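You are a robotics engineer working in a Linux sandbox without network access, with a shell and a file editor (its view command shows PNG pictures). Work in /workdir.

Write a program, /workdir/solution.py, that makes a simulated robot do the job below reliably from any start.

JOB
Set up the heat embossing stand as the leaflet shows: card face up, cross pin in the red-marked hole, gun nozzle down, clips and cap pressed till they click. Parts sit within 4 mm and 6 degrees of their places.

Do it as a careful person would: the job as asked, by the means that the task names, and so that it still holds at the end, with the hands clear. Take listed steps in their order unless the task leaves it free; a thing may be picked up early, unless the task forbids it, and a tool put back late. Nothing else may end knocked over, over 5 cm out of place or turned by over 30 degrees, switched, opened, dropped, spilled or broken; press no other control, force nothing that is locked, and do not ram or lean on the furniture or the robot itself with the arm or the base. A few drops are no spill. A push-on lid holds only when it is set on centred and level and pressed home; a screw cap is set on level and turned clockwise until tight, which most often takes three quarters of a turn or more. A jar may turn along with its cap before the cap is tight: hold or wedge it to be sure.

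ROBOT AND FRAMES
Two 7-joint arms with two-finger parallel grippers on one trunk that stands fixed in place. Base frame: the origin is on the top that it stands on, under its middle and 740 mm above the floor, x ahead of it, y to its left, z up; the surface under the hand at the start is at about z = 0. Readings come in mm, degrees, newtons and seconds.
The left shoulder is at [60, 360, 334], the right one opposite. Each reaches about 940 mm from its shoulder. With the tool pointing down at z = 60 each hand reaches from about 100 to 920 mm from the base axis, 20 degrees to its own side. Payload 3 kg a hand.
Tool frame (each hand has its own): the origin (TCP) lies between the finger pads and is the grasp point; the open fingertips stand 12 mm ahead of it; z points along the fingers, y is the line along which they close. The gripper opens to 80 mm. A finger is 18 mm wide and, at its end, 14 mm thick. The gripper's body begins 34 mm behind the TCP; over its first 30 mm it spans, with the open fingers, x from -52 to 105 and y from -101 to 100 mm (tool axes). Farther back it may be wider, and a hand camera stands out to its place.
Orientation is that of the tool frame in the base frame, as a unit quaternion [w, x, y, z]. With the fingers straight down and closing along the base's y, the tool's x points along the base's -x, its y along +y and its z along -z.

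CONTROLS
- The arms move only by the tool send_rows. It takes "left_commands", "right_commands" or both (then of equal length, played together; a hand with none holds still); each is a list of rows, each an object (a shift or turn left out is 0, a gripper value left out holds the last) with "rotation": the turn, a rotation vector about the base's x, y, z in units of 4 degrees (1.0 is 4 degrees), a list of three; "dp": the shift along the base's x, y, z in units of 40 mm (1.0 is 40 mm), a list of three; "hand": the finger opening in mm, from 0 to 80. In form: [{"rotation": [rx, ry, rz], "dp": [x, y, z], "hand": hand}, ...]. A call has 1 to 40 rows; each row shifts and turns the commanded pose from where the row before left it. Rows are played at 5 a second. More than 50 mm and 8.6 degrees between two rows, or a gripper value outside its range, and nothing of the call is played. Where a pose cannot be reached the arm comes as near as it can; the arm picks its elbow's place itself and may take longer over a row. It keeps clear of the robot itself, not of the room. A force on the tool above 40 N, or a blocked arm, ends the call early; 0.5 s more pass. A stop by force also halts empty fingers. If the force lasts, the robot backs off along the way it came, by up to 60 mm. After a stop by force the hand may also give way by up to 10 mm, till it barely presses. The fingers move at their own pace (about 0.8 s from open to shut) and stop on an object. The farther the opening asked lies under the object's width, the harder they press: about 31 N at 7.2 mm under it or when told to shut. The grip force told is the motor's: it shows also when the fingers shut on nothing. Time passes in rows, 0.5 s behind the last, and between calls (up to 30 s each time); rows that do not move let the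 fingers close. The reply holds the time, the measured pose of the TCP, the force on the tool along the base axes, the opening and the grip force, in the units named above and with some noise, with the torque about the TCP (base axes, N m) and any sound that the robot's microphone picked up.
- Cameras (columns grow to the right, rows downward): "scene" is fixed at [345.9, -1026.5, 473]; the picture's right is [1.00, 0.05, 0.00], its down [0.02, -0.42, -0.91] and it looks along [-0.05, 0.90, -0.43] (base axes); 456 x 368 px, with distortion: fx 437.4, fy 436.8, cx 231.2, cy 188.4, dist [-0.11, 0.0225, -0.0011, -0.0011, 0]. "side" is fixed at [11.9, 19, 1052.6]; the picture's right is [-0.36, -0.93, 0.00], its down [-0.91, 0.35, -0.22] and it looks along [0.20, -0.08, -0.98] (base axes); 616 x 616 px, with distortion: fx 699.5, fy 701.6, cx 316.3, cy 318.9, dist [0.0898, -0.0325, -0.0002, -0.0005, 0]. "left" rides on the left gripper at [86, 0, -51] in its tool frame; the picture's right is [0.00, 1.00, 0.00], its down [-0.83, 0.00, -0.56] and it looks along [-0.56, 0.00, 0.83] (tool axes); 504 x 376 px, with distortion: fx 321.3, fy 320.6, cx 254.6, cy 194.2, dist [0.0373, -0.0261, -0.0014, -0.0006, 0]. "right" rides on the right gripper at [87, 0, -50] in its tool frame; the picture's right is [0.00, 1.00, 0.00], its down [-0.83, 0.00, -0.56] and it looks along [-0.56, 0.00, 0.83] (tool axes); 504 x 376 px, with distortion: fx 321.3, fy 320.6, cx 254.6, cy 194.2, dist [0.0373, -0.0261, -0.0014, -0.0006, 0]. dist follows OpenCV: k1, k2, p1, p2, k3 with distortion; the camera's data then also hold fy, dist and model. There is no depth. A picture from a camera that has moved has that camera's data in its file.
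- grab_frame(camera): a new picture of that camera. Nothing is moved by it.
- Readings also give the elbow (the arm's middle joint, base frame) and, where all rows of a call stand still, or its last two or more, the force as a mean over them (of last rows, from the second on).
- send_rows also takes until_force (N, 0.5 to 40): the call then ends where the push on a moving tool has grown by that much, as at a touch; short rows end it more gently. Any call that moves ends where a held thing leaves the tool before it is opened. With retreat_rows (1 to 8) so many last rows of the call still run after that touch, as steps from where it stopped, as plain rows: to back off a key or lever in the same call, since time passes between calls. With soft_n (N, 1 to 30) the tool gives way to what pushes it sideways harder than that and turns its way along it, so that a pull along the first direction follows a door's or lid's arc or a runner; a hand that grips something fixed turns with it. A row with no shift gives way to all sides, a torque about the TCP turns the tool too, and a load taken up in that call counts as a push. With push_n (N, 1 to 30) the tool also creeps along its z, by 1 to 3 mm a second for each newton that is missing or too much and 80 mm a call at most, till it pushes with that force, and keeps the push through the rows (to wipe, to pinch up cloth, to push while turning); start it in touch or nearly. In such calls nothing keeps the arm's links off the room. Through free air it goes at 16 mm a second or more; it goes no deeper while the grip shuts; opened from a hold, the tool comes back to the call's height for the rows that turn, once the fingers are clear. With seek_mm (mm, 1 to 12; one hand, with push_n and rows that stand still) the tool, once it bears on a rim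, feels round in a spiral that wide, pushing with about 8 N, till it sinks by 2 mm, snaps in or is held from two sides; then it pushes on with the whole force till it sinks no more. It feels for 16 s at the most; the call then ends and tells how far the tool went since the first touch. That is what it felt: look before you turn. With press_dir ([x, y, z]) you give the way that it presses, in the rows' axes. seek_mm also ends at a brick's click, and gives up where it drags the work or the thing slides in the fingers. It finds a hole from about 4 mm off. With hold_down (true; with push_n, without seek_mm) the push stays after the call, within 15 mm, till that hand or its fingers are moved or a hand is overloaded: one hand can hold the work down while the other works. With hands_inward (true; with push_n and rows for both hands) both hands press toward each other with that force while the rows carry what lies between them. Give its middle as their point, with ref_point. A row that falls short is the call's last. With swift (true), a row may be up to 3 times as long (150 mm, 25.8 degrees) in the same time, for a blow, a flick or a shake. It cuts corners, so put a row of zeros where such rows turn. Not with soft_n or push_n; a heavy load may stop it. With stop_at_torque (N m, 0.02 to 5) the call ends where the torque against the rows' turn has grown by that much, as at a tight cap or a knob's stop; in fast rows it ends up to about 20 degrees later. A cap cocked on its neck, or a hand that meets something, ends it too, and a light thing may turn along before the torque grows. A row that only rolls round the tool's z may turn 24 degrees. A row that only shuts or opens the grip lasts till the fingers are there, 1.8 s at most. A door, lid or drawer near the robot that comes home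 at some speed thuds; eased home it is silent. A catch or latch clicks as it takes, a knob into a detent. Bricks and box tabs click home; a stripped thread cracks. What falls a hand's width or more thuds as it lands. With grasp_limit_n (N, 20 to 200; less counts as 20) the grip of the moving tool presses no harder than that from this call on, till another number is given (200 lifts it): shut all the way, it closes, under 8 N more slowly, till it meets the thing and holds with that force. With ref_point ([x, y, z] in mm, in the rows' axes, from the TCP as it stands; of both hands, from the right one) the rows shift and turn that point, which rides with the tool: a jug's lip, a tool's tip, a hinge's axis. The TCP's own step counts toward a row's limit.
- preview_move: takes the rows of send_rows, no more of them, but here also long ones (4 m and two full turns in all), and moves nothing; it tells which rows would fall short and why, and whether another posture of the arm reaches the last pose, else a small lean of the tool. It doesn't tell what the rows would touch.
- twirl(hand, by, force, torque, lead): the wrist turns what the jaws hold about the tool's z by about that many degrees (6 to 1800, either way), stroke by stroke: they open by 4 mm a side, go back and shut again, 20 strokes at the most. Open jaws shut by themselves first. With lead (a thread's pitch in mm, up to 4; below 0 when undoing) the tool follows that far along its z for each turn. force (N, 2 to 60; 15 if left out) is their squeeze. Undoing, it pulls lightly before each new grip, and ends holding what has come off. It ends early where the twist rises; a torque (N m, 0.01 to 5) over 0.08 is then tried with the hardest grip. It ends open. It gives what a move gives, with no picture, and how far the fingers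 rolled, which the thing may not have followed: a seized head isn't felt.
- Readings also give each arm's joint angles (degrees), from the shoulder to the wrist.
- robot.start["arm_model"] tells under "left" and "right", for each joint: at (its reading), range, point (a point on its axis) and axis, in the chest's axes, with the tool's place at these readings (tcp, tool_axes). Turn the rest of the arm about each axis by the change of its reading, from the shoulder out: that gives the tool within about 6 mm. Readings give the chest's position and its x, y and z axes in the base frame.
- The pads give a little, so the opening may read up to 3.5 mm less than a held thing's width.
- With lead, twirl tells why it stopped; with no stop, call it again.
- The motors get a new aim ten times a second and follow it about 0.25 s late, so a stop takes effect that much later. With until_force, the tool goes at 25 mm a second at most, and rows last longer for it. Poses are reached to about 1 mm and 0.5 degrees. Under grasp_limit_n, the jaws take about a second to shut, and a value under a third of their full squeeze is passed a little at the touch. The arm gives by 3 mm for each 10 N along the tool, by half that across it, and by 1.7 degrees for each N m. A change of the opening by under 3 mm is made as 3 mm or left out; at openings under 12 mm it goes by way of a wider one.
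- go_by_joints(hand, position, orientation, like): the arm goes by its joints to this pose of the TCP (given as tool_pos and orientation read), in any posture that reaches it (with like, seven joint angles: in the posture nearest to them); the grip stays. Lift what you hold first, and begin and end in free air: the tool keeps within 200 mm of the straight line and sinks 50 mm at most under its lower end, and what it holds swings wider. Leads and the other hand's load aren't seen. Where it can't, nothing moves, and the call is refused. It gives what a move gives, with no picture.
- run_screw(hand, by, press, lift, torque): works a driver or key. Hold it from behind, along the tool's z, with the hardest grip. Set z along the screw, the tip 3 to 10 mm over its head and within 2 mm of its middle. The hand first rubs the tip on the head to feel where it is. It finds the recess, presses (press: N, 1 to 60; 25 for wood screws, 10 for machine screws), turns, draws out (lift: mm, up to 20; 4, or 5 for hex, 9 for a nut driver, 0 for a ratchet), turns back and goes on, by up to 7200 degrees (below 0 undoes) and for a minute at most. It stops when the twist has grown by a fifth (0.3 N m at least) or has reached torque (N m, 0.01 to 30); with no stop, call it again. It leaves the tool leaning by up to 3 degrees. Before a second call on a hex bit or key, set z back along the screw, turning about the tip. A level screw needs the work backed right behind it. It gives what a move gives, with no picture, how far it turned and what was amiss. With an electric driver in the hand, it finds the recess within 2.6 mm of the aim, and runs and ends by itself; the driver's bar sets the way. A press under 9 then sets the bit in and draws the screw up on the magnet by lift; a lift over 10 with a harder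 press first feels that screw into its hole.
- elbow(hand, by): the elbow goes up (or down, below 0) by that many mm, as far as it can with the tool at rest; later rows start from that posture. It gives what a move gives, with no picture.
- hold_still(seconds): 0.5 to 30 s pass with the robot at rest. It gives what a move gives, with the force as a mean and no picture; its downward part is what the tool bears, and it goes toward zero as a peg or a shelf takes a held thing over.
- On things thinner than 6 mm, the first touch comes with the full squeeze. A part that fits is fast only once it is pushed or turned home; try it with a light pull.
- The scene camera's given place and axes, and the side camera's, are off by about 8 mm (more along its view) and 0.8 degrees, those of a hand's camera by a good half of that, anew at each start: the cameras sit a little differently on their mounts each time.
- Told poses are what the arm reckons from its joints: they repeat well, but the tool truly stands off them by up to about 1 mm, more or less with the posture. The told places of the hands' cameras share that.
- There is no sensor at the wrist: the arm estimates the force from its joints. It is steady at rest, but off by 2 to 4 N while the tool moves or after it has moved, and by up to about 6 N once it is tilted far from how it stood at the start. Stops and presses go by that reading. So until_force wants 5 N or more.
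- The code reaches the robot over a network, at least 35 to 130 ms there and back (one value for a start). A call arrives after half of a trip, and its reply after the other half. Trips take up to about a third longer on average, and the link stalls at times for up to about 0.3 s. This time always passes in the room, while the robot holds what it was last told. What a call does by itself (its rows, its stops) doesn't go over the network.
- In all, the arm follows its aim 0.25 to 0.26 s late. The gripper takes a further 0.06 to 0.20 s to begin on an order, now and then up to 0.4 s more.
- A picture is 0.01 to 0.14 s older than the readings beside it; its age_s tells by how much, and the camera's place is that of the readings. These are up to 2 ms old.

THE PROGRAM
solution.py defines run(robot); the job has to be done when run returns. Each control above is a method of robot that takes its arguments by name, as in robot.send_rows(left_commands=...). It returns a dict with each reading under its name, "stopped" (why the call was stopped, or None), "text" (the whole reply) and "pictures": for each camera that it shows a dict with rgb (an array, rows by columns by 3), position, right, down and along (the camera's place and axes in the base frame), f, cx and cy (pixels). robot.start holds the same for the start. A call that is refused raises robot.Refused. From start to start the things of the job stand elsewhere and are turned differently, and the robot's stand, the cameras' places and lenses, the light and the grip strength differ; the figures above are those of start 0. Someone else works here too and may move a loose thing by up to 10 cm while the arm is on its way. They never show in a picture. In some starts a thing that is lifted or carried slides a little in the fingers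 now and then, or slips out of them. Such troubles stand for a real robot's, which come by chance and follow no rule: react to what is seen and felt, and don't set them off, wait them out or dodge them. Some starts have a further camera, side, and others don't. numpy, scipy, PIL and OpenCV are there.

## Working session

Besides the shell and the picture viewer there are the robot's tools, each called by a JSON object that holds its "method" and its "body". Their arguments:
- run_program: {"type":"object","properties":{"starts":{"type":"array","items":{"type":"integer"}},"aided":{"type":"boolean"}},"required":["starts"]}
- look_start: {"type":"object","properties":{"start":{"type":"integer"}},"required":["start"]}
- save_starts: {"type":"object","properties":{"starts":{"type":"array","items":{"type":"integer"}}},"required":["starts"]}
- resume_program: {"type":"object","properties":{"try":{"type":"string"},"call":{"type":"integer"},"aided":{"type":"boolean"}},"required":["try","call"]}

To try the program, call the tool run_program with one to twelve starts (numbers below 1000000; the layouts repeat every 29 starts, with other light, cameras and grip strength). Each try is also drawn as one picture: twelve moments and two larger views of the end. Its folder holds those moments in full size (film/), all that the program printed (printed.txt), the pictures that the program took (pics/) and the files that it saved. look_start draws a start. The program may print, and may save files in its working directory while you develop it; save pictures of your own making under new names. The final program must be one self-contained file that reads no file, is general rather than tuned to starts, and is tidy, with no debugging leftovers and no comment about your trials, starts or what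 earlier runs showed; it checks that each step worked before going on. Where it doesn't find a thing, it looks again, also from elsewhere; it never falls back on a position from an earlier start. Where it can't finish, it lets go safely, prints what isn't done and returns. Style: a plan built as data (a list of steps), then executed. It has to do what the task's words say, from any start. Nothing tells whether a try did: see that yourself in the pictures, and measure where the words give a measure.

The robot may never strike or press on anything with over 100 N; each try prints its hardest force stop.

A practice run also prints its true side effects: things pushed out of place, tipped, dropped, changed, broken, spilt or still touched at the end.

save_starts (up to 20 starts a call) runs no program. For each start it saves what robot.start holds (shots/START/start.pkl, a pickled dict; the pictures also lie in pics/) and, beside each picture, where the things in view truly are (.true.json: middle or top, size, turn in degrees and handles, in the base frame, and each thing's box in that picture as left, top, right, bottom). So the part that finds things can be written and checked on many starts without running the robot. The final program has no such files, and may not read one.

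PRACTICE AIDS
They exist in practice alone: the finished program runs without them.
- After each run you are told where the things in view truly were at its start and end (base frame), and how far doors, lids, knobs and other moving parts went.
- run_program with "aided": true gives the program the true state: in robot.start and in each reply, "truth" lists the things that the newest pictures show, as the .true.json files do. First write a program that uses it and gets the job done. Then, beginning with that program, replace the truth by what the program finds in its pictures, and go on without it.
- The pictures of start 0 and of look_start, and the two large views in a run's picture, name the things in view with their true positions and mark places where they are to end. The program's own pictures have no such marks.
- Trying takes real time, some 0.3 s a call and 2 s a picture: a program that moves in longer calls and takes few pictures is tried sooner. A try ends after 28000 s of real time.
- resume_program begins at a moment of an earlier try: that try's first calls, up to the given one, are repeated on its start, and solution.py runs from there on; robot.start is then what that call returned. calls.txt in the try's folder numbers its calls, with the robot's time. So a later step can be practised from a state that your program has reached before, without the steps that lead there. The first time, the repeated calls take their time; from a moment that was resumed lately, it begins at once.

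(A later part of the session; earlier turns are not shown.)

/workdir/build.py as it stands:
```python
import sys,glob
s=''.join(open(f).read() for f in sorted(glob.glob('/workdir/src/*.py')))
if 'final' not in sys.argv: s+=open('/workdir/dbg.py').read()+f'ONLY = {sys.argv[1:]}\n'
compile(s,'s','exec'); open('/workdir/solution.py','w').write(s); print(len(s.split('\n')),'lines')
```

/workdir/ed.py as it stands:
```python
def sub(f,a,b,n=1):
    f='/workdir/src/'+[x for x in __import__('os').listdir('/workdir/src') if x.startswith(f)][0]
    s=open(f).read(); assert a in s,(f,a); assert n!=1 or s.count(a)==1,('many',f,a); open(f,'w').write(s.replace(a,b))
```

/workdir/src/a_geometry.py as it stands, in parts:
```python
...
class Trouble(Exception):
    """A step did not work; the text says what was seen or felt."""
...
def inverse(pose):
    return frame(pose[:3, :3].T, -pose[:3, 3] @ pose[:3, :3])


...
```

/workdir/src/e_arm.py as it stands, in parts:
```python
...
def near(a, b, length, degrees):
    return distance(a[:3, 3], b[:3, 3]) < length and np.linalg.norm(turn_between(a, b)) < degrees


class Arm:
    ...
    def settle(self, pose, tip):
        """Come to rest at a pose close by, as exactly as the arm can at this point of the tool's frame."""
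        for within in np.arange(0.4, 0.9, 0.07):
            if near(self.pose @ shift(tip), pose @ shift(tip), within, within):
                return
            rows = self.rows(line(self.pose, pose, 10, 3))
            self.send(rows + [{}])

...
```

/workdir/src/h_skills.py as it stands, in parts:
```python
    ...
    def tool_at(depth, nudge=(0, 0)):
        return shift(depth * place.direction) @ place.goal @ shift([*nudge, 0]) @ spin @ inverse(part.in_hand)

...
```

View /workdir/runs/016_start1/film.png

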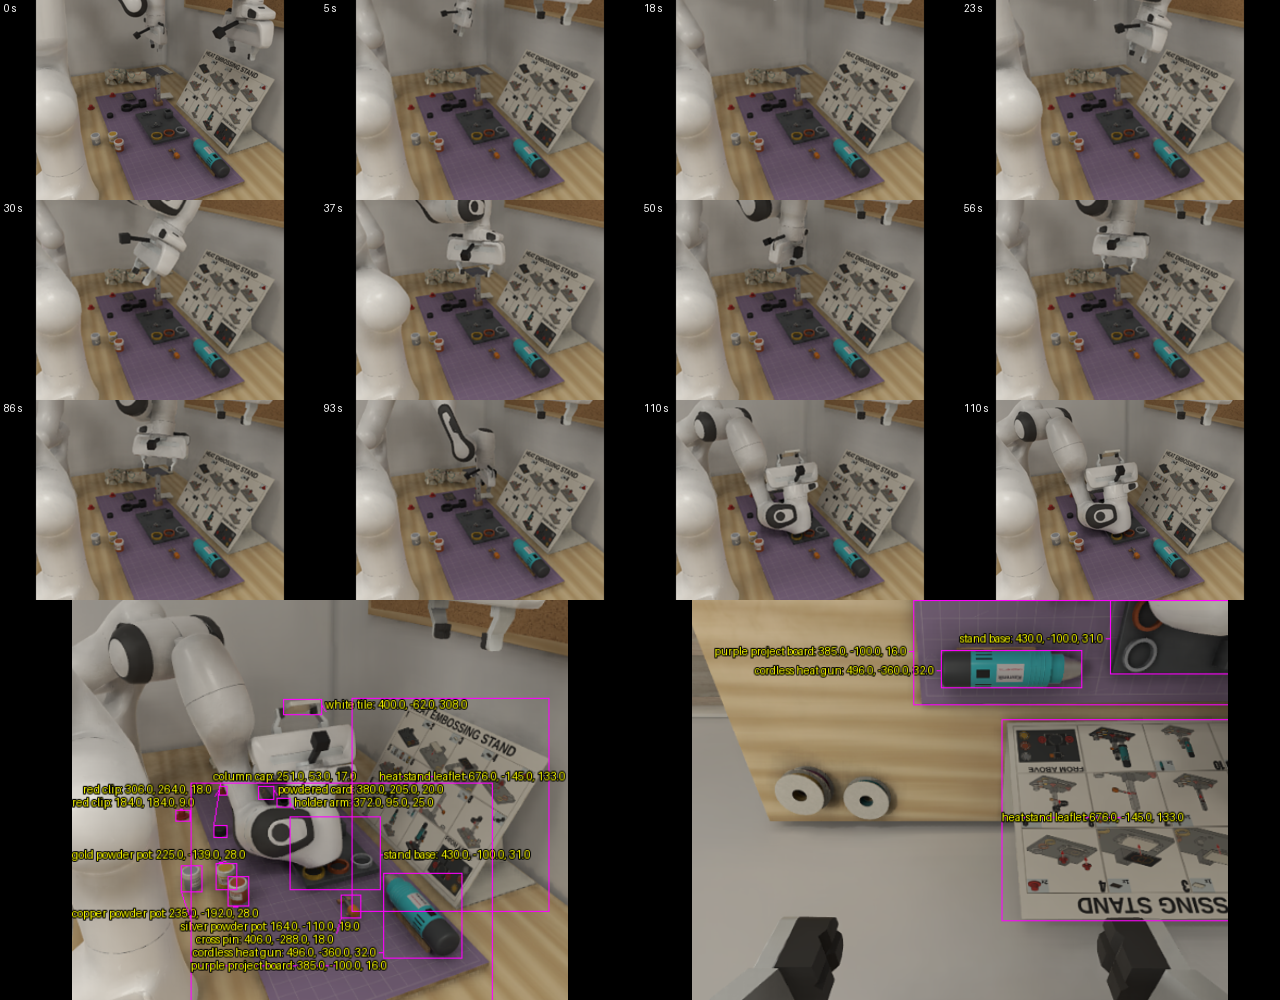

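```bash
cd /workdir; python3 - <<'E'
from ed import sub
sub('h','''    held = inverse(arm.pose) @ part.body.pose @ leg.grip
''','''    held = inverse(arm.pose) @ leg.taking
''')
sub('h','''        arm.settle(tool_at(-place.travel, nudge)''','''        if not near(tool_at(0), leg.leaving, 40, 30):
            raise Trouble(f"the {part.name} has slid too far in the fingers")
        arm.settle(tool_at(-place.travel, nudge)''')
E
python3 build.py
```

```text
1550 lines
```

{"method": "run_program", "body": {"starts": [1], "aided": true}}

```text
start 1: the program ran to its end; ended at 313 s after 174 calls; force stops 0; side effects: none; picture: runs/017_start1/film.png
truly, at the start (base frame, mm): gold powder pot middle [225.0, -139.0, 28.0], turned -62.0 degrees; copper powder pot middle [235.0, -192.0, 28.0], turned -88.0 degrees; silver powder pot middle [164.0, -110.0, 19.0], turned 80.0 degrees; white tile middle [549.0, 155.0, 13.0], turned 175.0 degrees; powdered card middle [380.0, 205.0, 20.0], turned -90.0 degrees; square column middle [490.0, 85.0, 88.0], turned -90.0 degrees; cross pin middle [406.0, -288.0, 18.0], turned 152.0 degrees; holder arm middle [372.0, 95.0, 25.0], turned -90.0 degrees; cordless heat gun middle [496.0, -360.0, 32.0], turned -180.0 degrees; red clip middle [184.0, 184.0, 9.0], turned 178.0 degrees; red clip middle [306.0, 264.0, 18.0], turned 46.0 degrees; column cap middle [251.0, 53.0, 17.0], turned 21.0 degrees; heat stand leaflet middle [676.0, -145.0, 133.0], turned -89.0 degrees; napkin middle [431.0, 461.0, 27.0], its own corners [[329.0, 567.0, 45.0], [367.0, 430.0, 0.0], [522.0, 366.0, 8.0], [581.0, 447.0, 15.0]], 23% lying open; stand base middle [430.0, -100.0, 31.0], turned -90.0 degrees; purple project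 board middle [385.0, -100.0, 16.0], turned -90.0 degrees
truly, at the end (base frame, mm): gold powder pot middle [380.0, -186.0, 42.0], turned -41.0 degrees; copper powder pot middle [324.0, -189.0, 28.0], turned -89.0 degrees; silver powder pot middle [164.0, -110.0, 19.0], turned 80.0 degrees; white tile middle [402.0, -65.0, 27.0], turned 90.0 degrees; powdered card middle [402.0, -65.0, 33.0], turned -89.0 degrees; square column middle [490.0, 85.0, 88.0], turned -90.0 degrees; cross pin middle [406.0, -288.0, 18.0], turned 157.0 degrees; holder arm middle [372.0, 95.0, 25.0], turned -90.0 degrees; cordless heat gun middle [496.0, -360.0, 32.0], turned -180.0 degrees; red clip middle [402.0, -12.0, 44.0], turned 149.0 degrees; red clip middle [402.0, -118.0, 44.0], turned 17.0 degrees; column cap middle [251.0, 53.0, 17.0], turned 21.0 degrees; purple project board middle [385.0, -100.0, 16.0], turned -90.0 degrees; stand base middle [430.0, -100.0, 31.0], turned -90.0 degrees; heat stand leaflet middle [676.0, -145.0, 133.0], turned -89.0 degrees
stand the copper pot in its ring: the copper pot is not where it was
```

```bash
cd /workdir; grep -v " find " runs/017_start1/log.txt | cut -c1-200 | tail -n +32 | head -130
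```

```text
[114 201] leg second clip right [183. 184. 17.] tilt 0 cam -60 -> [402. -12. 51.] tilt 0 cam -100 5.5s
[119 211] refine second clip e[-0.4 0.3 -1.2] lean 0.0/0 0.81 13
[119 211] leg second clip right [184. 184. 16.] tilt 0 cam -60 -> [402. -12. 51.] tilt 0 cam -90 5.3s
[125 224] shut 16.6 [54. 37. 20. 122. -29. 26. -23.] [482. 0. 23. -43.]
[128 228] load second clip e[-0.1 -1.6 0.1] lean 0.6/0 0.74
[128 228] track base e[0.4 -0. -1.3] lean 0.1/0 yaw -0.0/-90 0.60
[130 231] settle [0. 0.2 0.4] [28. 22. 16. 138. -18. 22. -31.] [407. 1. 22. -43.]
[131 232] feel touch [0.1 -0.5 10.4] F [-0.6, -1.4, 3.7] gap 16.6
[132 237] wiggle [402.5 -11.4 55.2] [-2.7, -1.8, 1.1]
[133 238] feel touch [-0.1 -0.2 4.6] F [0.1, -1.4, 0.9] gap 16.6
[133 238] short 2.6
[140 246] send_rows heard = snap -0.8 37.2
[145 251] refine second clip e[0.3 -0.5 -0.6] lean 0.0/0 0.79 1
[145 251] leg gold pot left [225. -140. 40.] tilt 0 cam 60 -> [380. -186. 53.] tilt 0 cam 80 8.4s
[151 270] refine gold pot e[-1.3 -0.2 1. ] lean 0.0/0 0.82 1
[151 270] leg gold pot left [224. -139. 41.] tilt 0 cam 60 -> [380. -186. 53.] tilt 0 cam 80 8.6s
[157 286] shut 34.1 [43. 31. 25. 129. -31. 25. -26.] [444. 0. 22. -48.]
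[160 290] load gold pot e[-0.8 -1.3 1.2] lean 0.5/1 0.55
[160 290] track base e[-0.6 -0.7 -0.5] lean 0.2/0 yaw -0.1/-90 0.77
[164 294] settle [-0.1 -0. -0.2] [38. 39. 23. 107. -22. 38. -26.] [547. 1. 36. -40.]
[165 297] feel touch [0.3 -0.8 2.7] F [0.9, 1.0, 0.0] gap 34.1
[165 297] short 0.7
[169 301] refine gold pot e[-0.9 -1.1 0.7] lean 0.0/0 0.52 1
[169 301] leg copper pot left [235. -192. 40.] tilt 0 cam 60 -> [429. -187. 54.] tilt 0 cam 50 7.5s
[174 313] PRINT stand the copper pot in its ring: the copper pot is not where it was
[174 313] EXC Trouble('the copper pot is not where it was')
[174 313] cpu 101.12602497
```

```bash
cd /workdir && ls && wc -l src/*.py && cat build.py ed.py && cat src/a_*.py src/b_*.py
```

```text
base.py
build.py
dbg.py
dev.py
ed.py
geo.py
main.py
meas.py
mont.py
ov.py
pics
runs
s1.py
s2.py
s3.py
shape.py
shots
solution.py
src
start0
t1.py
t2.py
t3.py
tab.py
v
  280 src/a_geometry.py
  132 src/b_shapes.py
  274 src/c_vision.py
  114 src/d_finding.py
  163 src/e_arm.py
  131 src/f_scene.py
  140 src/g_planning.py
  179 src/h_skills.py
   63 src/i_plan.py
 1476 total
import sys,glob
s=''.join(open(f).read() for f in sorted(glob.glob('/workdir/src/*.py')))
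if 'final' not in sys.argv: s+=open('/workdir/dbg.py').read()+f'ONLY = {sys.argv[1:]}\n'
compile(s,'s','exec'); open('/workdir/solution.py','w').write(s); print(len(s.split('\n')),'lines')
def sub(f,a,b,n=1):
    f='/workdir/src/'+[x for x in __import__('os').listdir('/workdir/src') if x.startswith(f)][0]
    s=open(f).read(); assert a in s,(f,a); assert n!=1 or s.count(a)==1,('many',f,a); open(f,'w').write(s.replace(a,b))
"""Set up the heat embossing stand as its leaflet shows.

Every part is described by a few prisms. The hand cameras find it by its colour and measure it by
fitting the edges of those prisms; the same prisms serve to plan grips and paths that touch nothing
else. Lengths are in mm, angles in degrees, forces in N; poses are 4 x 4 matrices in the base frame.
"""
import itertools
from dataclasses import dataclass, field, replace
from functools import cache, cached_property

import cv2
import numpy as np
from scipy.spatial.transform import Rotation

X, Y, Z = np.eye(3)


class Trouble(Exception):
    """A step did not work; the text says what was seen or felt."""


# ---------------------------------------------------------------- poses

def unit(vectors):
    return vectors / np.maximum(np.linalg.norm(vectors, axis=-1, keepdims=True), 1e-9)


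def dot(a, b):
    return (a * b).sum(-1)


def frame(rotation, position):
    pose = np.eye(4)
    pose[:3, :3], pose[:3, 3] = rotation, position
    return pose


def shift(vector):
    return frame(np.eye(3), vector)


def turn(vector, about=(0, 0, 0)):
    """The turn by a rotation vector about a point."""
    rotation = Rotation.from_rotvec(np.radians(vector)).as_matrix()
    return frame(rotation, about - rotation @ about)


def inverse(pose):
    return frame(pose[:3, :3].T, -pose[:3, 3] @ pose[:3, :3])


def carry(pose, points):
    """Points of a frame as seen from outside it; for a stack of poses, once for each."""
    points = np.asarray(points)
    offset = pose[..., :3, 3] if points.ndim == 1 else pose[..., None, :3, 3]
    return points @ np.swapaxes(pose[..., :3, :3], -1, -2) + offset


def turn_between(start, end):
    return np.degrees(Rotation.from_matrix(end[:3, :3] @ start[:3, :3].T).as_rotvec())


def angle(a, b):
    return np.degrees(np.arccos(np.clip(dot(a, b), -1, 1)))


def swing(a, b):
    """The shortest rotation vector that takes direction a to direction b."""
    return unit(np.cross(a, b) + 1e-7 * Y) * angle(a, b)


def distance(a, b):
    return np.linalg.norm(a - b, axis=-1)


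# ---------------------------------------------------------------- shapes

@dataclass(eq=False)
class Prism:
    """A box (size along x, y) or a round body (diameter at foot, top) along its part's z."""
    round: bool
    size: tuple
    heights: tuple
    paint: str = None
    at: tuple = (0, 0)
    bore: float = 0
    bevel: float = 0
    edges: str = "top foot side"

    @cached_property
    def middle(self):
        return np.array([*self.at, np.mean(self.heights)])

    @cached_property
    def half(self):
        across = [max(self.size)] * 2 if self.round else self.size
        return np.array([*across, np.ptp(self.heights)]) / 2

    def outline(self, share, step, bore=False):
        """Points and outward normals round the prism at a share of its height."""
        z = self.heights[0] + share * np.ptp(self.heights)
        a, b = np.array((self.bore, self.bore) if bore else self.size) / 2
        if self.round:
            radius = a + share * (b - a)
            turns = np.linspace(0, 2 * np.pi, max(10, int(6.3 * radius / step)), endpoint=False)
            normals = np.c_[np.cos(turns), np.sin(turns), 0 * turns]
            points = radius * normals
        else:
            points, normals = [], []
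            for normal, along, out, half in ((X, Y, a, b), (Y, X, b, a)):
                count = int(2 * half / step) + 1
                run = (np.arange(count)[:, None] - (count - 1) / 2) * 2 * half / (count + 0.4)
                for sign in (1, -1):
                    points.append(sign * out * normal + run * along)
                    normals.append(np.tile(sign * normal, (count, 1)))
            points, normals = np.vstack(points), np.vstack(normals)
        return points + [*self.at, z], -normals if bore else normals

    def skin(self, step):
        """Points all over the surface."""
        shares = np.linspace(0, 1, int(2 * self.half[2] / step) + 2)
        points = [self.outline(share, step)[0] for share in shares]
        inner = self.bore / 2 / self.half[0]
        count = int((1 - inner) * min(self.half[:2]) / step) + 1
        for share, scale in itertools.product((0, 1), (np.arange(count) + 0.5) / count):
            scale = inner + (1 - inner) * scale
            rim = self.outline(share, step / scale)[0]
            points.append(self.middle + (rim - self.middle) * [scale, scale, 1])
        return np.vstack(points)

    def contour(self, eye, step):
        """Points and tangents of the edges that may show, and whether each is an outline."""
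        found = []
        for name, share, up in (("top", 1, Z), ("foot", 0, -Z)):
            for bore in {False, self.bore > 0} if name in self.edges else ():
                points, normals = self.outline(share, step, bore)
                tangents, rays = np.cross(normals, up), eye - points
                outer = (dot(normals, rays) > 0) != (rays @ up > 0)
                if self.bevel and not bore:
                    bulge = unit(np.cross(tangents, rays))
                    bulge *= np.sign(dot(bulge, normals + up))[:, None]
                    bulge = np.where(outer[:, None], bulge, unit(normals + up))
                    points = points + self.bevel * (bulge - normals - up)
                keep = outer | (self.bevel < 1.2) | bore
                found.append((points[keep], tangents[keep], outer[keep]))
        if "side" in self.edges:
            height = 2 * self.half[2]
            count = int(height / step) + 1
            shares = 0.5 + ((np.arange(count)[:, None] + 0.5) / count - 0.5) * (0.9 - 2 * self.bevel / height)
            axis = np.array([*self.at, self.heights[0]]) + shares * height * Z
            eye = eye - [*self.at, self.heights[0]]
            if self.round:
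                foot, slope = self.size[0] / 2, (self.size[1] - self.size[0]) / 2 / height
                share = (foot + slope * eye[2]) / max(np.hypot(*eye[:2]), 1e-6)
                for sign in (1, -1) if abs(share) < 0.99 else ():
                    heading = np.arctan2(eye[1], eye[0]) + sign * np.arccos(share)
                    out = np.array([np.cos(heading), np.sin(heading), 0])
                    found.append((axis + (foot + slope * height * shares) * out,
                                  np.tile(unit(Z + slope * out), (count, 1)), np.full(count, True)))
            else:
                for signs in itertools.product((1, -1), repeat=2):
                    facing = eye[:2] * signs > self.half[:2]
                    found.append((axis + [*(self.half[:2] * signs), 0], np.tile(Z, (count, 1)),
                                  np.full(count, facing[0] != facing[1])))
        return found

    def crossing(self, starts, rays, half):
        """Where rays enter and leave an endless prism of this kind and half size."""
        if self.round:
            a, b = dot(rays, rays), dot(starts, rays)
            root = np.sqrt(np.maximum(b * b - a * (dot(starts, starts) - half[0] ** 2), 0))
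            return (-b - root) / a, (-b + root) / a
        low, high = (-half - starts) / rays, (half - starts) / rays
        return np.minimum(low, high).max(1), np.maximum(low, high).min(1)

    def hides(self, points, eye, grow):
        """Which of the points the prism, grown by so much, hides from the eye."""
        starts, rays = points - self.middle, eye - points + 1e-7
        half = self.half + grow - 0.35 * self.bevel
        if self.round:
            half[:2] -= np.ptp(self.size) / 2
        low, high = (-half[2] - starts[:, 2]) / rays[:, 2], (half[2] - starts[:, 2]) / rays[:, 2]
        enter, leave = self.crossing(starts[:, :2], rays[:, :2], half[:2])
        enter = np.maximum(np.maximum(enter, np.minimum(low, high)), 0)
        leave = np.minimum(np.minimum(leave, np.maximum(low, high)), 1)
        hidden = leave > enter
        if self.bore:
            low, high = self.crossing(starts[:, :2], rays[:, :2], np.full(2, self.bore / 2 - grow))
            hidden &= (low > enter) | (high < leave)
        return hidden

    def gap(self, points):
        """The distance of points from the prism, below zero within it."""
        over = np.abs(points - self.middle)
        if self.round:
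            over = np.c_[np.hypot(over[:, 0], over[:, 1]), over[:, 2]] - self.half[1:]
        else:
            over = over - self.half
        return np.linalg.norm(np.maximum(over, 0), axis=1) + np.minimum(over.max(1), 0)


def box(length, width, low, high, paint=None, **more):
    return Prism(False, (length, width), (low, high), paint, **more)


def tube(diameter, low, high, paint=None, top=None, **more):
    return Prism(True, (diameter, top or diameter), (low, high), paint, **more)


@dataclass(eq=False)
class Shape:
    prisms: list

    @cached_property
    def bounds(self):
        return (np.min([p.middle - p.half for p in self.prisms], 0),
                np.max([p.middle + p.half for p in self.prisms], 0))

    @cached_property
    def middle(self):
        return np.mean(self.bounds, 0)

    @cached_property
    def radius(self):
        return distance(*self.bounds) / 2

    @cached_property
    def step(self):
        return 1.5 + self.radius / 25

    @cached_property
    def skin(self):
        """Points on the surface and the paint at each."""
        skins = [(prism.skin(2 * self.step), prism.paint) for prism in self.prisms]
        return (np.vstack([points for points, _ in skins]),
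                np.concatenate([[paint or ""] * len(points) for points, paint in skins]))

    def contour(self, eye):
        found = [edge for prism in self.prisms for edge in prism.contour(eye, self.step)]
        return [np.concatenate(column) for column in zip(*found)]

    def hides(self, points, eye, grow):
        return np.any([prism.hides(points, eye, grow) for prism in self.prisms], 0)

    def gap(self, points):
        return np.min([prism.gap(points) for prism in self.prisms], 0)


@dataclass(eq=False)
class Body:
    """A shape at a pose."""
    shape: Shape
    pose: np.ndarray

    @property
    def middle(self):
        return carry(self.pose, self.shape.middle)

    @property
    def points(self):
        return carry(self.pose, self.shape.skin[0])

    def moved(self, motion):
        return Body(self.shape, motion @ self.pose)

    def hides(self, points, eye, grow):
        back = inverse(self.pose)
        return self.shape.hides(carry(back, points), carry(back, eye), grow)

    def gap(self, points, reach=40):
        """The distance of points from the body, counted up to reach."""
        local = carry(inverse(self.pose), points)
        low, high = self.shape.bounds
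        near = ((local > low - reach) & (local < high + reach)).all(-1)
        gaps = np.full(near.shape, float(reach))
        if near.any():
            gaps[near] = np.minimum(self.shape.gap(local[near]), reach)
        return gaps


# ---------------------------------------------------------------- the kit

PLATE = 14
RINGS = [(-50, -86), (0, -86), (50, -86)]
SEAT = (-28, 35)
STUDS = [(-28, -18), (-28, 88)]
SOCKET = (48, 35)
HOLES = [62, 87, 112]
POWDERS = ["gold", "copper", "silver"]
HOLDER_REACH = 76

BASE = Shape(
    [box(149.6, 229.2, 0, PLATE, "slate", bevel=0.8),
     box(32.6, 32.6, PLATE, 43, "slate", at=SOCKET, bore=20.8, edges="top side")]
    + [tube(42, PLATE, 21.8, at=ring, bore=33) for ring in RINGS]
    + [prism for stud in STUDS for prism in (
        box(39.7, 15.7, PLATE, 19, at=stud, edges="top"),
        tube(16, 19, 25, at=stud, edges="top"),
        tube(5.8, 25, 32, at=stud, edges="top"))]
    + [box(3, 12, PLATE, 17, at=(SEAT[0] + x, SEAT[1] + y), edges="top")
       for x in (-30.6, 30.6) for y in (-36, 36)])
TILE = Shape([box(56, 88, 0, 8, "white", bevel=0.8)])
CARD = Shape([box(54, 80, 0, 3, "black")])
CLIP = Shape([tube(34.2, 0, 3, "red", bevel=0.6), tube(18, 3, 18, "red", bevel=2.2, edges="top side")])
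POTS = {powder: Shape([tube(32, 0, 27, powder, bevel=1.2, edges="foot side"),
                       tube(34.2, 27, 37.4, "white", bevel=0.8),
                       tube(26.8, 37, 37.6, powder, edges="top")]) for powder in POWDERS}
COLUMN = Shape([box(19.8, 19.8, 0, 150, "steel"), tube(8, 150, 157.6, "steel", edges="top side")])
PIN = Shape([tube(18, 0, 16, "orange", bevel=1.8), tube(5.4, 16, 53, "steel", edges="side"),
             tube(5.4, 53, 56, top=2, edges="top")])
HOLDER = Shape([box(30.5, 30.5, 0, 32, "black", bore=20.6),
                box(36, 13.5, 0, 15.8, "black", at=(-32.5, 0), edges="top foot"),
                tube(54, 0, 15.8, "black", at=(-HOLDER_REACH, 0), bore=37.8)])
CAP = Shape([tube(28, 0, 8, "black", bevel=1.2, edges="foot"), tube(28, 2, 16, "black", bevel=3, edges="top side")])
GUN = Shape([tube(19, 0, 26, "steel", top=33.5, edges="foot side"),
             tube(37, 26, 44, "teal", edges="foot side"), tube(46, 44, 150, "teal"),
             tube(46, 150, 190, "black", bevel=7, edges="top side")])
BOARD = Shape([box(330, 780, 0, 9, "purple", edges="top")])
LEAFLET_FOOT = Shape([box(15, 420, 0, 1, "wood", at=(-7.5, 0)), box(15, 420, 0, 1, "white", at=(7.5, 0))])
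LEAFLET = Shape([box(315, 440, -60, 4, at=(150, 0))])
LEAFLET_SLOPE = 61

BLOCK = Shape([box(37, 37, 0, 22, "wood", bore=22)])
CHOCKS = Shape([box(6, 28, 0, 3, at=(11, 0)), box(10, 22, 0, 6.5, at=(44, 0))])
RAILS = Shape([box(150, 56, 0, 7, at=(115, 0))])
RIBS = Shape([box(46, 72, 0, 6)])

# ---------------------------------------------------------------- how the parts are gripped

DOWN = turn(180 * Y)
ROUND = range(0, 360, 10)


def grips(points, headings, tilts, backs=(0,)):
    """Tool poses in a part's frame, with their costs; in each list the earlier entries are the better."""
    return [(shift(point) @ turn(heading * Z) @ turn(tilt * Y) @ DOWN @ shift(-back * Z),
             0.25 * first + 0.3 * second + 0.015 * abs(abs(tilt) - tilts[0]))
            for first, point in enumerate(points) for second, back in enumerate(backs)
            for tilt in tilts for heading in headings]


def both_ways(*tilts):
    return [sign * tilt for tilt in tilts for sign in (1, -1)[:1 + (tilt != 0)]]


@dataclass(eq=False)
class Kind:
    """A sort of part: how it may rest, how it is gripped, and the turns that leave it the same."""
    shape: Shape
    leans: tuple
    width: float
    grips: list
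    spins: tuple = (0,)
    squeeze: float = 200
    rest: Shape = None


def on_axis(*heights):
    return [(0, 0, height) for height in heights]


KINDS = {
    "gun": Kind(GUN, (90,), 46, grips(on_axis(105, 115, 95), [0], both_ways(*range(90, 54, -5)), (0, 3)),
                ROUND, rest=RAILS),
    "holder": Kind(HOLDER, (0,), 13.5, grips([(-31, 0, z) for z in (15, 17, 19)], [0, 180],
                                             both_ways(*range(0, 46, 5)))),
    "card": Kind(CARD, (0,), 54, grips([(0, y, 10.5) for y in (0, 12, -12)], [90, 270], [0], (0, 1.3)),
                 squeeze=20, rest=RIBS),
    "tile": Kind(TILE, (0,), 56, grips([(0, y, 13.7) for y in (0, 10, -10, 18, -18)], [90, 270],
                                       both_ways(0, 8, 16), (0, 1, 2)), (0, 180)),
    "column": Kind(COLUMN, (0, 90), 20, grips(on_axis(136), [0, 90, 180, 270], both_ways(*range(0, 91, 10))),
                   rest=BLOCK),
    "pin": Kind(PIN, (90,), 18, grips(on_axis(8, 6), [0], both_ways(*range(105, 146, 5)), (5, 6.5, 8, 9.5)),
                range(0, 360, 5), rest=CHOCKS),
    "clip": Kind(CLIP, (0,), 18, grips(on_axis(17, 19, 21), [0], both_ways(0, 10, 20, 30)), ROUND),
    **{powder + " pot": Kind(POTS[powder], (0, 88), 34, grips(on_axis(31), [0], both_ways(*range(0, 85, 6))), ROUND)
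       for powder in POWDERS},
    "cap": Kind(CAP, (0,), 28, grips(on_axis(14.5, 16.5, 18.5), [0], both_ways(0, 10, 20, 30)), ROUND)}

# ---------------------------------------------------------------- the robot and its room

SIDES = {"left": 1, "right": -1}
FINGERTIP = 12
PAD_CORNER = np.array([9.0, 9.35, 10.0])


def fingers(gap):
    """Both fingers in the tool frame."""
    return Shape([box(length, width, low, high, at=(0, side * (gap / 2 + out)))
                  for side in (1, -1) for length, width, out, low, high in (
                      (18, 14, 7, -7, FINGERTIP), (19, 13, 13.5, -20, -7), (21, 16, 18, -36, -20))])



PALM = Shape([box(48, 204, -60, -35), box(66, 204, -110, -60), box(28, 34, -86, -46, at=(-39, 0)),
              box(38, 28, -88, -48, at=(89, 0)), box(40, 20, -115, -74, at=(52, 0))])
WRIST = tube(110, -270, -110)
ROOM = [Body(Shape([prism]), np.eye(4)) for prism in (
    box(3000, 3000, -500, 0), box(1000, 3000, 0, 1000, at=(1245, 0)), box(3000, 1000, 0, 1000, at=(0, 1095)),
    tube(108, 0, 52), box(164, 62, 0, 102, at=(-9, 0)), box(122, 52, 0, 1000, at=(-50, 0)),
    *(tube(150, 0, 420, at=(60, 360 * side)) for side in SIDES.values()))]


@cache
def hand_points(gap):
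    """Points on the hand in the tool frame, and the room that each one needs."""
    tips = np.vstack([prism.skin(7) for prism in fingers(gap).prisms])
    palm = np.vstack([prism.skin(14) for prism in PALM.prisms])
    palm, wrist = palm[(palm[:, 2] > -90) & (PALM.gap(palm) > -1)], WRIST.skin(30)
    return (np.vstack([tips, palm, wrist]),
            np.r_[np.interp(tips[:, 2], (-20, FINGERTIP), (3, 1)), [6] * len(palm), [12] * len(wrist)])
```

```bash
cd /workdir && cat src/c_*.py src/d_*.py
```

```text
# ---------------------------------------------------------------- pictures

PAINTS = {"purple": (94, 78, 98), "wood": (136, 117, 88), "black": (49, 46, 47), "slate": (63, 63, 64),
          "steel": (112, 104, 106), "silver": (123, 120, 124), "white": (150, 144, 141),
          "red": (122, 45, 40), "copper": (135, 78, 60), "orange": (145, 88, 48),
          "gold": (150, 118, 62), "teal": (60, 112, 117)}


def hues(colours):
    """Two opponent hues and the brightness, all as logarithms."""
    red, green, blue = np.moveaxis(np.log(np.asarray(colours, np.float32) + 8), -1, 0)
    return np.stack([red - green, green - blue, (red + green + blue) / 3], -1)


def lookup(image, pixels):
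    pixels = np.asarray(pixels, np.float32)
    return cv2.remap(image, pixels[..., 0], pixels[..., 1], cv2.INTER_LINEAR, borderMode=cv2.BORDER_REPLICATE)


@dataclass(eq=False)
class Mount:
    """How a hand camera truly sits, in the frame that it is told to have."""
    pose: np.ndarray = field(default_factory=lambda: np.eye(4))


class View:
    """One picture of a hand camera."""

    def __init__(self, picture, tool, gap, mount):
        self.image = picture["rgb"].astype(np.float32)
        axes = np.transpose([picture["right"], picture["down"], picture["along"]])
        self.told = frame(Rotation.from_matrix(axes).as_matrix(), picture["position"])
        self.focal = np.array([picture["f"], picture.get("fy", picture["f"])])
        self.centre = np.array([picture["cx"], picture["cy"]])
        self.lens = picture.get("dist", [0] * 5)
        self.tool, self.gap, self.mount = tool, gap, mount
        self.fingers = Body(fingers(gap), tool)

    @property
    def camera(self):
        return self.told @ self.mount.pose

    @property
    def eye(self):
        return self.camera[:3, 3]

    def scale(self, point):
        """Pixels for each mm at a point."""
        return self.focal[0] / max(distance(self.eye, point), 80)

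    def project(self, points):
        """The pixels of points, and whether they lie within the picture."""
        x, y, depth = np.moveaxis(carry(inverse(self.camera), points), -1, 0)
        x, y = x / np.maximum(depth, 1), y / np.maximum(depth, 1)
        k1, k2, p1, p2, k3 = self.lens
        square = np.minimum(x * x + y * y, 1.5)
        scale = 1 + square * (k1 + square * (k2 + square * k3))
        pixels = np.stack([x * scale + 2 * p1 * x * y + p2 * (square + 2 * x * x),
                           y * scale + 2 * p2 * x * y + p1 * (square + 2 * y * y)], -1) * self.focal + self.centre
        size = np.array(self.image.shape[1::-1])
        return pixels, (depth > 25) & (square < 1.5) & ((pixels > 3) & (pixels < size - 4)).all(-1)

    def sees(self, points, body=None, others=()):
        """Which points are in the picture and hidden neither by their own body nor by others."""
        eye = self.eye
        seen = self.project(points)[1]
        if not seen.any():
            return seen
        seen &= ~self.fingers.hides(points, eye, 1.0)
        if body:
            seen &= ~body.hides(points, eye, -0.2)
        for other in others:
            ray = unit(other.middle - eye)
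            if distance(points - eye, (points - eye) @ ray[:, None] * ray).min() < 1.6 * other.shape.radius:
                seen &= ~other.hides(points, eye, -0.1)
        return seen

    @cached_property
    def tones(self):
        """The hues of the picture, freed of the light that falls on the board and the table."""
        tones = hues(cv2.GaussianBlur(self.image, (0, 0), 0.8))
        purple, wood = hues(PAINTS["purple"]), hues(PAINTS["wood"])
        cast = np.zeros(3)
        for width in (0.2, 0.12):
            masks = [distance(tones[..., :2] - cast[:2], paint[:2]) < width for paint in (purple, wood)]
            light = np.where(masks[0][..., None], tones - purple, tones - wood)
            ground = masks[0] | masks[1]
            if ground.mean() > 0.03:
                cast = np.median(light[ground], 0)
        ground &= tones[..., 2] > cast[2] + purple[2] - 0.6
        small = cv2.resize(np.dstack([light - cast, np.ones(ground.shape)]) * ground[..., None], None,
                           fx=0.125, fy=0.125, interpolation=cv2.INTER_AREA)
        small = cv2.resize(cv2.GaussianBlur(small, (0, 0), 3), ground.shape[::-1])
        return (tones - cast - small[..., :3] / (small[..., 3:] + 0.03)).astype(np.float32)

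    @cached_property
    def paints(self):
        """For each paint, how much every pixel looks like it."""
        found = {}
        for name, colour in PAINTS.items():
            tone = hues(colour)
            spread = 0.09 + 0.16 * np.hypot(*tone[:2])
            found[name] = 1 / (1 + np.square(np.square((self.tones - tone) / [spread, spread, 0.45]).sum(-1) / 2))
        best = np.max([found[name] for name in ("gold", "copper", "red", "wood")], 0)
        for name in ("gold", "copper", "red"):
            found[name] *= found[name] / best
        return {name: image.astype(np.float32) for name, image in found.items()}

    def trace(self, points, tangents):
        """Pixels of edge points, their normals there, and pixels moved for each mm that a point moves."""
        pixels = self.project(points)[0]
        normals = unit(self.project(points + 0.1 * tangents)[0] - pixels)[:, ::-1] * [1, -1]
        across = unit(np.cross(tangents, points - self.eye))
        return pixels, normals, across * dot(self.project(points + 0.1 * across)[0] - pixels, normals)[:, None] * 10

    def edges(self, body, others=()):
        """The points and tangents of the body's edges that show here, and what each counts."""
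        points, tangents, outer = body.shape.contour(carry(inverse(body.pose), self.eye))
        points, tangents = carry(body.pose, points), tangents @ body.pose[:3, :3].T
        seen = self.sees(points, body, others)
        return points[seen], tangents[seen], np.where(outer, 1, 0.5)[seen]

    def search(self, pixels, normals, reach):
        """How far along its normal the best edge lies from each pixel, and how clear it is."""
        steps = np.arange(-reach - 2, reach + 2.01, 0.5)
        line = pixels[:, None] + steps[:, None] * normals[:, None]
        along = normals[:, None, ::-1] * [1, -1]
        profile = sum(lookup(self.image, line + side * along) for side in (-1.2, 0, 1.2)) / 3
        window = (profile[:, 2:] + profile[:, 1:-1] + profile[:, :-2]) / 3
        contrast, steps = distance(window[:, 4:], window[:, :-4]), steps[4:-4]
        peaks = (contrast[:, 1:-1] >= contrast[:, 2:]) & (contrast[:, 1:-1] >= contrast[:, :-2])
        best = np.argmax(peaks * contrast[:, 1:-1] * np.exp(-np.square(steps / reach)), 1)
        rows = np.arange(len(best))
        before, peak, after = (contrast[rows, best + k] for k in range(3))
        offsets = steps[best] + np.clip(0.25 * (before - after) / np.minimum(before - 2 * peak + after, -1e-6),
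                                        -0.25, 0.25)
        clear = peak / np.sqrt(profile[rows, best + 4].mean(-1) + 10)
        return offsets, peaks[rows, best] * np.clip((clear - 0.5) / 1.5, 0, 1)


# ---------------------------------------------------------------- fitting edges

MODEL_ERROR = 0.35


def levers(points, slopes, pivot):
    """Pixels that edge points move for each mm of shift and each degree of turn about a pivot."""
    return np.c_[slopes, np.radians(np.cross(points - pivot, slopes))]


def solve(rows, offsets, weights, prior, done, scale):
    """The robust least-squares step; prior holds the inverse spreads, done the way gone so far."""
    step = np.zeros(rows.shape[1])
    stiffness = prior.T @ prior
    for widen in (3, 2, 1.4, 1, 1):
        weighted = rows.T * weights / (1 + np.square((offsets - rows @ step) / (scale * widen)))
        step = np.linalg.solve(weighted @ rows + stiffness, weighted @ offsets - stiffness @ done)
    return step


def fit(body, views, spread, others=(), reach=6, axes=np.eye(3), pivot=None):
    """Move a body onto the edges in the views; spread says how far it may shift and turn."""
    pivot = body.middle if pivot is None else pivot
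    prior = np.kron(np.eye(2), axes.T) * (2 / np.array(spread, float))[:, None]
    done = np.zeros(6)
    for span in (reach, reach, reach / 2, 0.7, 0.3):
        columns = []
        for view in views:
            points, tangents, counts = view.edges(body, others)
            if len(points):
                scale = view.scale(body.middle)
                spots, normals, slopes = view.trace(points, tangents)
                offsets, clear = view.search(spots, normals, round(1.6 + span * scale))
                noise = np.hypot(0.95, MODEL_ERROR * scale)
                columns.append((levers(points, slopes, pivot) / noise, offsets / noise, clear * counts))
        if not columns:
            break
        step = solve(*map(np.concatenate, zip(*columns)), prior, done, 0.5 + span / 5)
        body = body.moved(shift(step[:3]) @ turn(step[3:], pivot))
        pivot, done = pivot + step[:3], done + step
    return body


def paint_share(view, points, paints):
    """How well each point shows its paint."""
    pixels = view.project(points)[0][None]
    return sum((lookup(view.paints[paint], pixels)[0] * (paints == paint) for paint in set(paints)), 0 * pixels[0, :, 0])


def agreement(body, views, others=()):
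    """How well the views bear out the body's edges and its paints, from 0 to 1."""
    edges = expected = 0
    shares, shown = np.zeros((2, len(body.points)))
    skin, paints = body.points, body.shape.skin[1]
    for view in views:
        points, tangents, counts = view.edges(body, others)
        if len(points):
            noise = 1.2 * np.hypot(0.95, MODEL_ERROR * view.scale(body.middle))
            offsets, clear = view.search(*view.trace(points, tangents)[:2], round(noise + 1))
            edges += counts @ (clear * np.exp(-np.square(offsets / noise)))
            expected += counts.sum()
            seen = view.sees(skin, body, others) & (paints != "")
            if seen.any():
                shares[seen] += paint_share(view, skin[seen], paints[seen])
                shown += seen
    worst = min((shares[paints == paint].sum() + 1.5) / (shown[paints == paint].sum() + 5) for paint in set(paints))
    return edges / (expected + 4) * min(1, worst / 0.3) ** 0.5


# ---------------------------------------------------------------- calibrating the hand cameras

def pad_edges(gap):
    """Edges of the dark finger pads in the tool frame: points, tangents, and directions into the pad."""
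    run = np.linspace(0, 1, 8)[:, None]
    found = []
    for side in (1, -1):
        corner = (PAD_CORNER + gap / 2 * Y) * [1, side, 1]
        found += [(corner - (1 + 6 * run) * side * Y, side * Y, -Z), (corner - (1 + 8 * run) * Z, Z, -side * Y)]
    return [np.vstack([np.broadcast_to(edge[k], (8, 3)) for edge in found]) for k in range(3)]


def finger_view(views):
    """A view in which the fingers stay and their changing background is averaged away."""
    view = View.__new__(View)
    view.__dict__.update(views[0].__dict__)
    view.image = np.median([each.image for each in views], 0).astype(np.float32)
    return view


def find_fingers(view):
    """Shift the camera's mount till the pads lie where the picture shows them."""
    points, _, inward = pad_edges(view.gap)
    brightness = np.log(cv2.GaussianBlur(view.image.mean(-1), (0, 0), 1.2) + 10)
    for step, count in ((1, 20), (0.25, 6)):
        shifts = step * np.array(list(itertools.product(range(-count, count + 1), repeat=3)))
        score = 0
        for point, into in zip(points, inward):
            outside, inside = (lookup(brightness, view.project(
                carry(view.tool, point + side * step * into) - shifts @ view.camera[:3, :3].T)[0].reshape(-1, 2 * count + 1, 2))
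                for side in (-1, 1))
            score = score + np.minimum(outside - inside, 0.8).ravel()
        view.mount.pose = view.mount.pose @ shift(shifts[np.argmax(score)])


def calibrate(base, views):
    """Fit the base and the mounts of the cameras together; the finger pads anchor each mount."""
    mounts = list({view.mount: None for view in views})
    pads = [finger_view([view for view in views if view.mount is mount]) for mount in mounts]
    prior = np.diag([0.01, 0.01, 0.01, 50, 50, 0.01] + ([0.1] * 3 + [2] * 3) * len(mounts))
    done = np.zeros(len(prior))
    for pixels in (10, 7, 5, 3, 2, 2):
        columns = []
        for view in views + pads:
            if view in pads:
                points, tangents, _ = pad_edges(view.gap)
                points, tangents, counts = carry(view.tool, points), tangents @ view.tool[:3, :3].T, 20
            else:
                points, tangents, counts = view.edges(base)
            if len(points):
                spots, normals, slopes = view.trace(points, tangents)
                offsets, clear = view.search(spots, normals, min(pixels, 3) if view in pads else pixels)
                rows = np.zeros((len(points), len(mounts) + 1, 6))
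                rows[:, 0] = levers(points, slopes, base.middle) * (view not in pads)
                rows[:, 1 + mounts.index(view.mount)] = -levers(points, slopes, view.eye) @ np.kron(
                    np.eye(2), view.camera[:3, :3])
                columns.append((rows.reshape(len(points), -1), offsets, clear * counts))
        step = solve(*map(np.concatenate, zip(*columns)), prior, done, 0.2 + pixels / 6)
        done += step
        base = base.moved(shift(step[:3]) @ turn(step[3:6], base.middle))
        for mount, change in zip(mounts, step[6:].reshape(-1, 6)):
            mount.pose = mount.pose @ shift(change[:3]) @ turn(change[3:])
    return base


# ---------------------------------------------------------------- finding things

CELL = 3
WORKTOP = (np.array([30, -620]), np.array([690, 540]))


def floor_height(floors, points):
    """The height of the table, the board or the base's plate under each point."""
    heights = np.zeros(len(points))
    for floor in floors:
        plate = floor.shape.prisms[0]
        within = (np.abs(carry(inverse(floor.pose), points)[:, :2]) < plate.half[:2]).all(1)
        heights[within] = np.maximum(heights[within], floor.pose[2, 3] + plate.heights[1])
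    return heights


def set_on(floors, body):
    points = body.points
    return body.moved(shift(Z * np.max(floor_height(floors, points) - points[:, 2])))


def seen_from_above(views, region, height, paints):
    """Maps of how much the level at this height looks like each paint, and the map's points."""
    x, y = np.meshgrid(*(np.arange(low, high, CELL) for low, high in zip(*region)), indexing="ij")
    points = np.dstack([x, y, np.full(x.shape, height)]).astype(float)
    maps, total = {paint: 0 for paint in paints}, 1e-3
    for view in views:
        pixels, seen = view.project(points)
        if seen.any():
            seen[seen] = view.sees(points[seen])
            weight = seen * unit(view.eye - points)[..., 2] ** 6
            total = total + weight
            for paint in paints:
                maps[paint] = maps[paint] + weight * lookup(view.paints[paint], pixels)
    return {paint: np.float32(image / total + 0 * x) for paint, image in maps.items()}, points


def stencil(body):
    """For each paint, a filter that answers to the body's look from above."""
    count = int(np.abs(body.points[:, :2]).max() / CELL) + 4
    x, y = np.meshgrid(*[np.arange(-count, count + 1.0) * CELL] * 2, indexing="ij")
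    back = inverse(body.pose)
    below, eye = carry(back, np.c_[x.ravel(), y.ravel(), np.full(x.size, -300)]), carry(back, 1e6 * Z)
    shown = np.full(x.size, "-", object)
    for prism in sorted(body.shape.prisms, key=lambda p: carry(body.pose, p.middle + p.half[2] * Z)[2]):
        shown[prism.hides(below, eye, 0.35 * prism.bevel)] = prism.paint
    shown = shown.reshape(x.shape)
    inside = shown != "-"
    rim = cv2.dilate(np.uint8(inside), np.ones((7, 7), np.uint8)) > cv2.dilate(np.uint8(inside), None)
    return {paint: np.float32((shown == paint) / inside.sum() - 0.6 * (shown == paint).sum() / inside.sum() * rim / rim.sum())
            for paint in set(shown[inside]) - {None}}


def likely_places(shape, lean, yaws, views, region=WORKTOP, others=(), count=4):
    """The bodies of this shape, leaning so and about at the board's height, that best match by colour."""
    body = Body(shape, turn(lean * Y) @ shift(-shape.middle))
    body = body.moved(shift(Z * (6 - body.points[:, 2].min())))
    widest = max(shape.prisms, key=lambda p: p.half[0] * p.half[1])
    height = max(carry(body.pose, widest.middle + end * widest.half[2] * Z)[2] for end in (1, -1))
    maps, points = seen_from_above(views, region, height, {p.paint for p in shape.prisms} - {None})
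    scores = np.array([sum(cv2.filter2D(maps[paint], -1, kernel, borderType=cv2.BORDER_REPLICATE)
                           for paint, kernel in stencil(body.moved(turn(yaw * Z))).items()) for yaw in yaws])
    for other in others:
        scores[:, other.gap(points * [1, 1, 0] + other.middle * Z) < 8] = -1
    found = []
    for _ in range(count):
        k, i, j = np.unravel_index(np.argmax(scores), scores.shape)
        found.append(body.moved(shift(points[i, j] * [1, 1, 0]) @ turn(yaws[k] * Z)))
        alike = np.abs((yaws - yaws[k] + 180) % 360 - 180) < 50
        scores[np.ix_(alike, np.abs(np.arange(scores.shape[1]) - i) < 6, np.abs(np.arange(scores.shape[2]) - j) < 6)] = -1
    return found


def measure(guess, leans, views, floors, others, reach=6):
    """The best explanation of the views near a guess, resting flat if that will do, and its score."""
    def levelled(body):
        axis = body.pose[:3, 2]
        rest = np.radians(min(leans, key=lambda lean: abs(lean - angle(axis, Z))))
        wanted = np.cos(rest) * Z + np.sin(rest) * unit(axis * [1, 1, 0] + 1e-6 * X)
        return body.moved(turn(swing(axis, wanted), body.middle))

    def rated(body, spread, reach, bonus=0):
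        body = fit(body, views, spread, others, reach)
        return body, agreement(body, views, others) * (1 + bonus)

    views = [view for view in views if view.project(guess.middle)[1]]
    views = sorted(views, key=lambda view: distance(view.eye, guess.middle))[:5]
    free = (8, 8, 8, 15, 15, 15)
    found = [rated(guess, free, reach)]
    flat = set_on(floors, levelled(guess))
    drop = flat.points[:, 2].min() - floor_height(floors, flat.points)
    if drop.max() > 3 and found[0][1] > 0.2:
        downhill = unit((flat.points[drop > 3].mean(0) - flat.middle) * [1, 1, 0])
        for tilt in np.array([0.5, 1]) * min(35, 900 / guess.shape.radius):
            found.append(rated(set_on(floors, flat.moved(turn(tilt * np.cross(Z, downhill), flat.middle))), free, reach))
    level = levelled(max(found, key=lambda each: each[1])[0])
    found.append(rated(level, (3, 3, 3, 0.01, 0.01, 5), 3, 0.04))
    found.append(rated(set_on(floors, level), (3, 3, 0.01, 0.01, 0.01, 5), 3, 0.08))
    return max(found, key=lambda each: each[1])


def search(shape, leans, views, floors, others, region=WORKTOP):
    """The best match for a shape anywhere in the region, and its score."""
    found, things = [(None, 0)], [other for other in others if other not in floors]
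    for lean in leans:
        plain = lean % 180 == 0 and all(prism.round for prism in shape.prisms)
        yaws = np.arange(0, 360, 360 if plain else min(15, 500 / shape.radius))
        for guess in likely_places(shape, lean, yaws, views, region, things, 5):
            body, score = measure(set_on(floors, guess), leans, views, floors, others, 8)
            if all(thing.gap(body.middle[None]) > 2 for thing in things):
                found.append((body, score))
    return max(found, key=lambda each: each[1])
```

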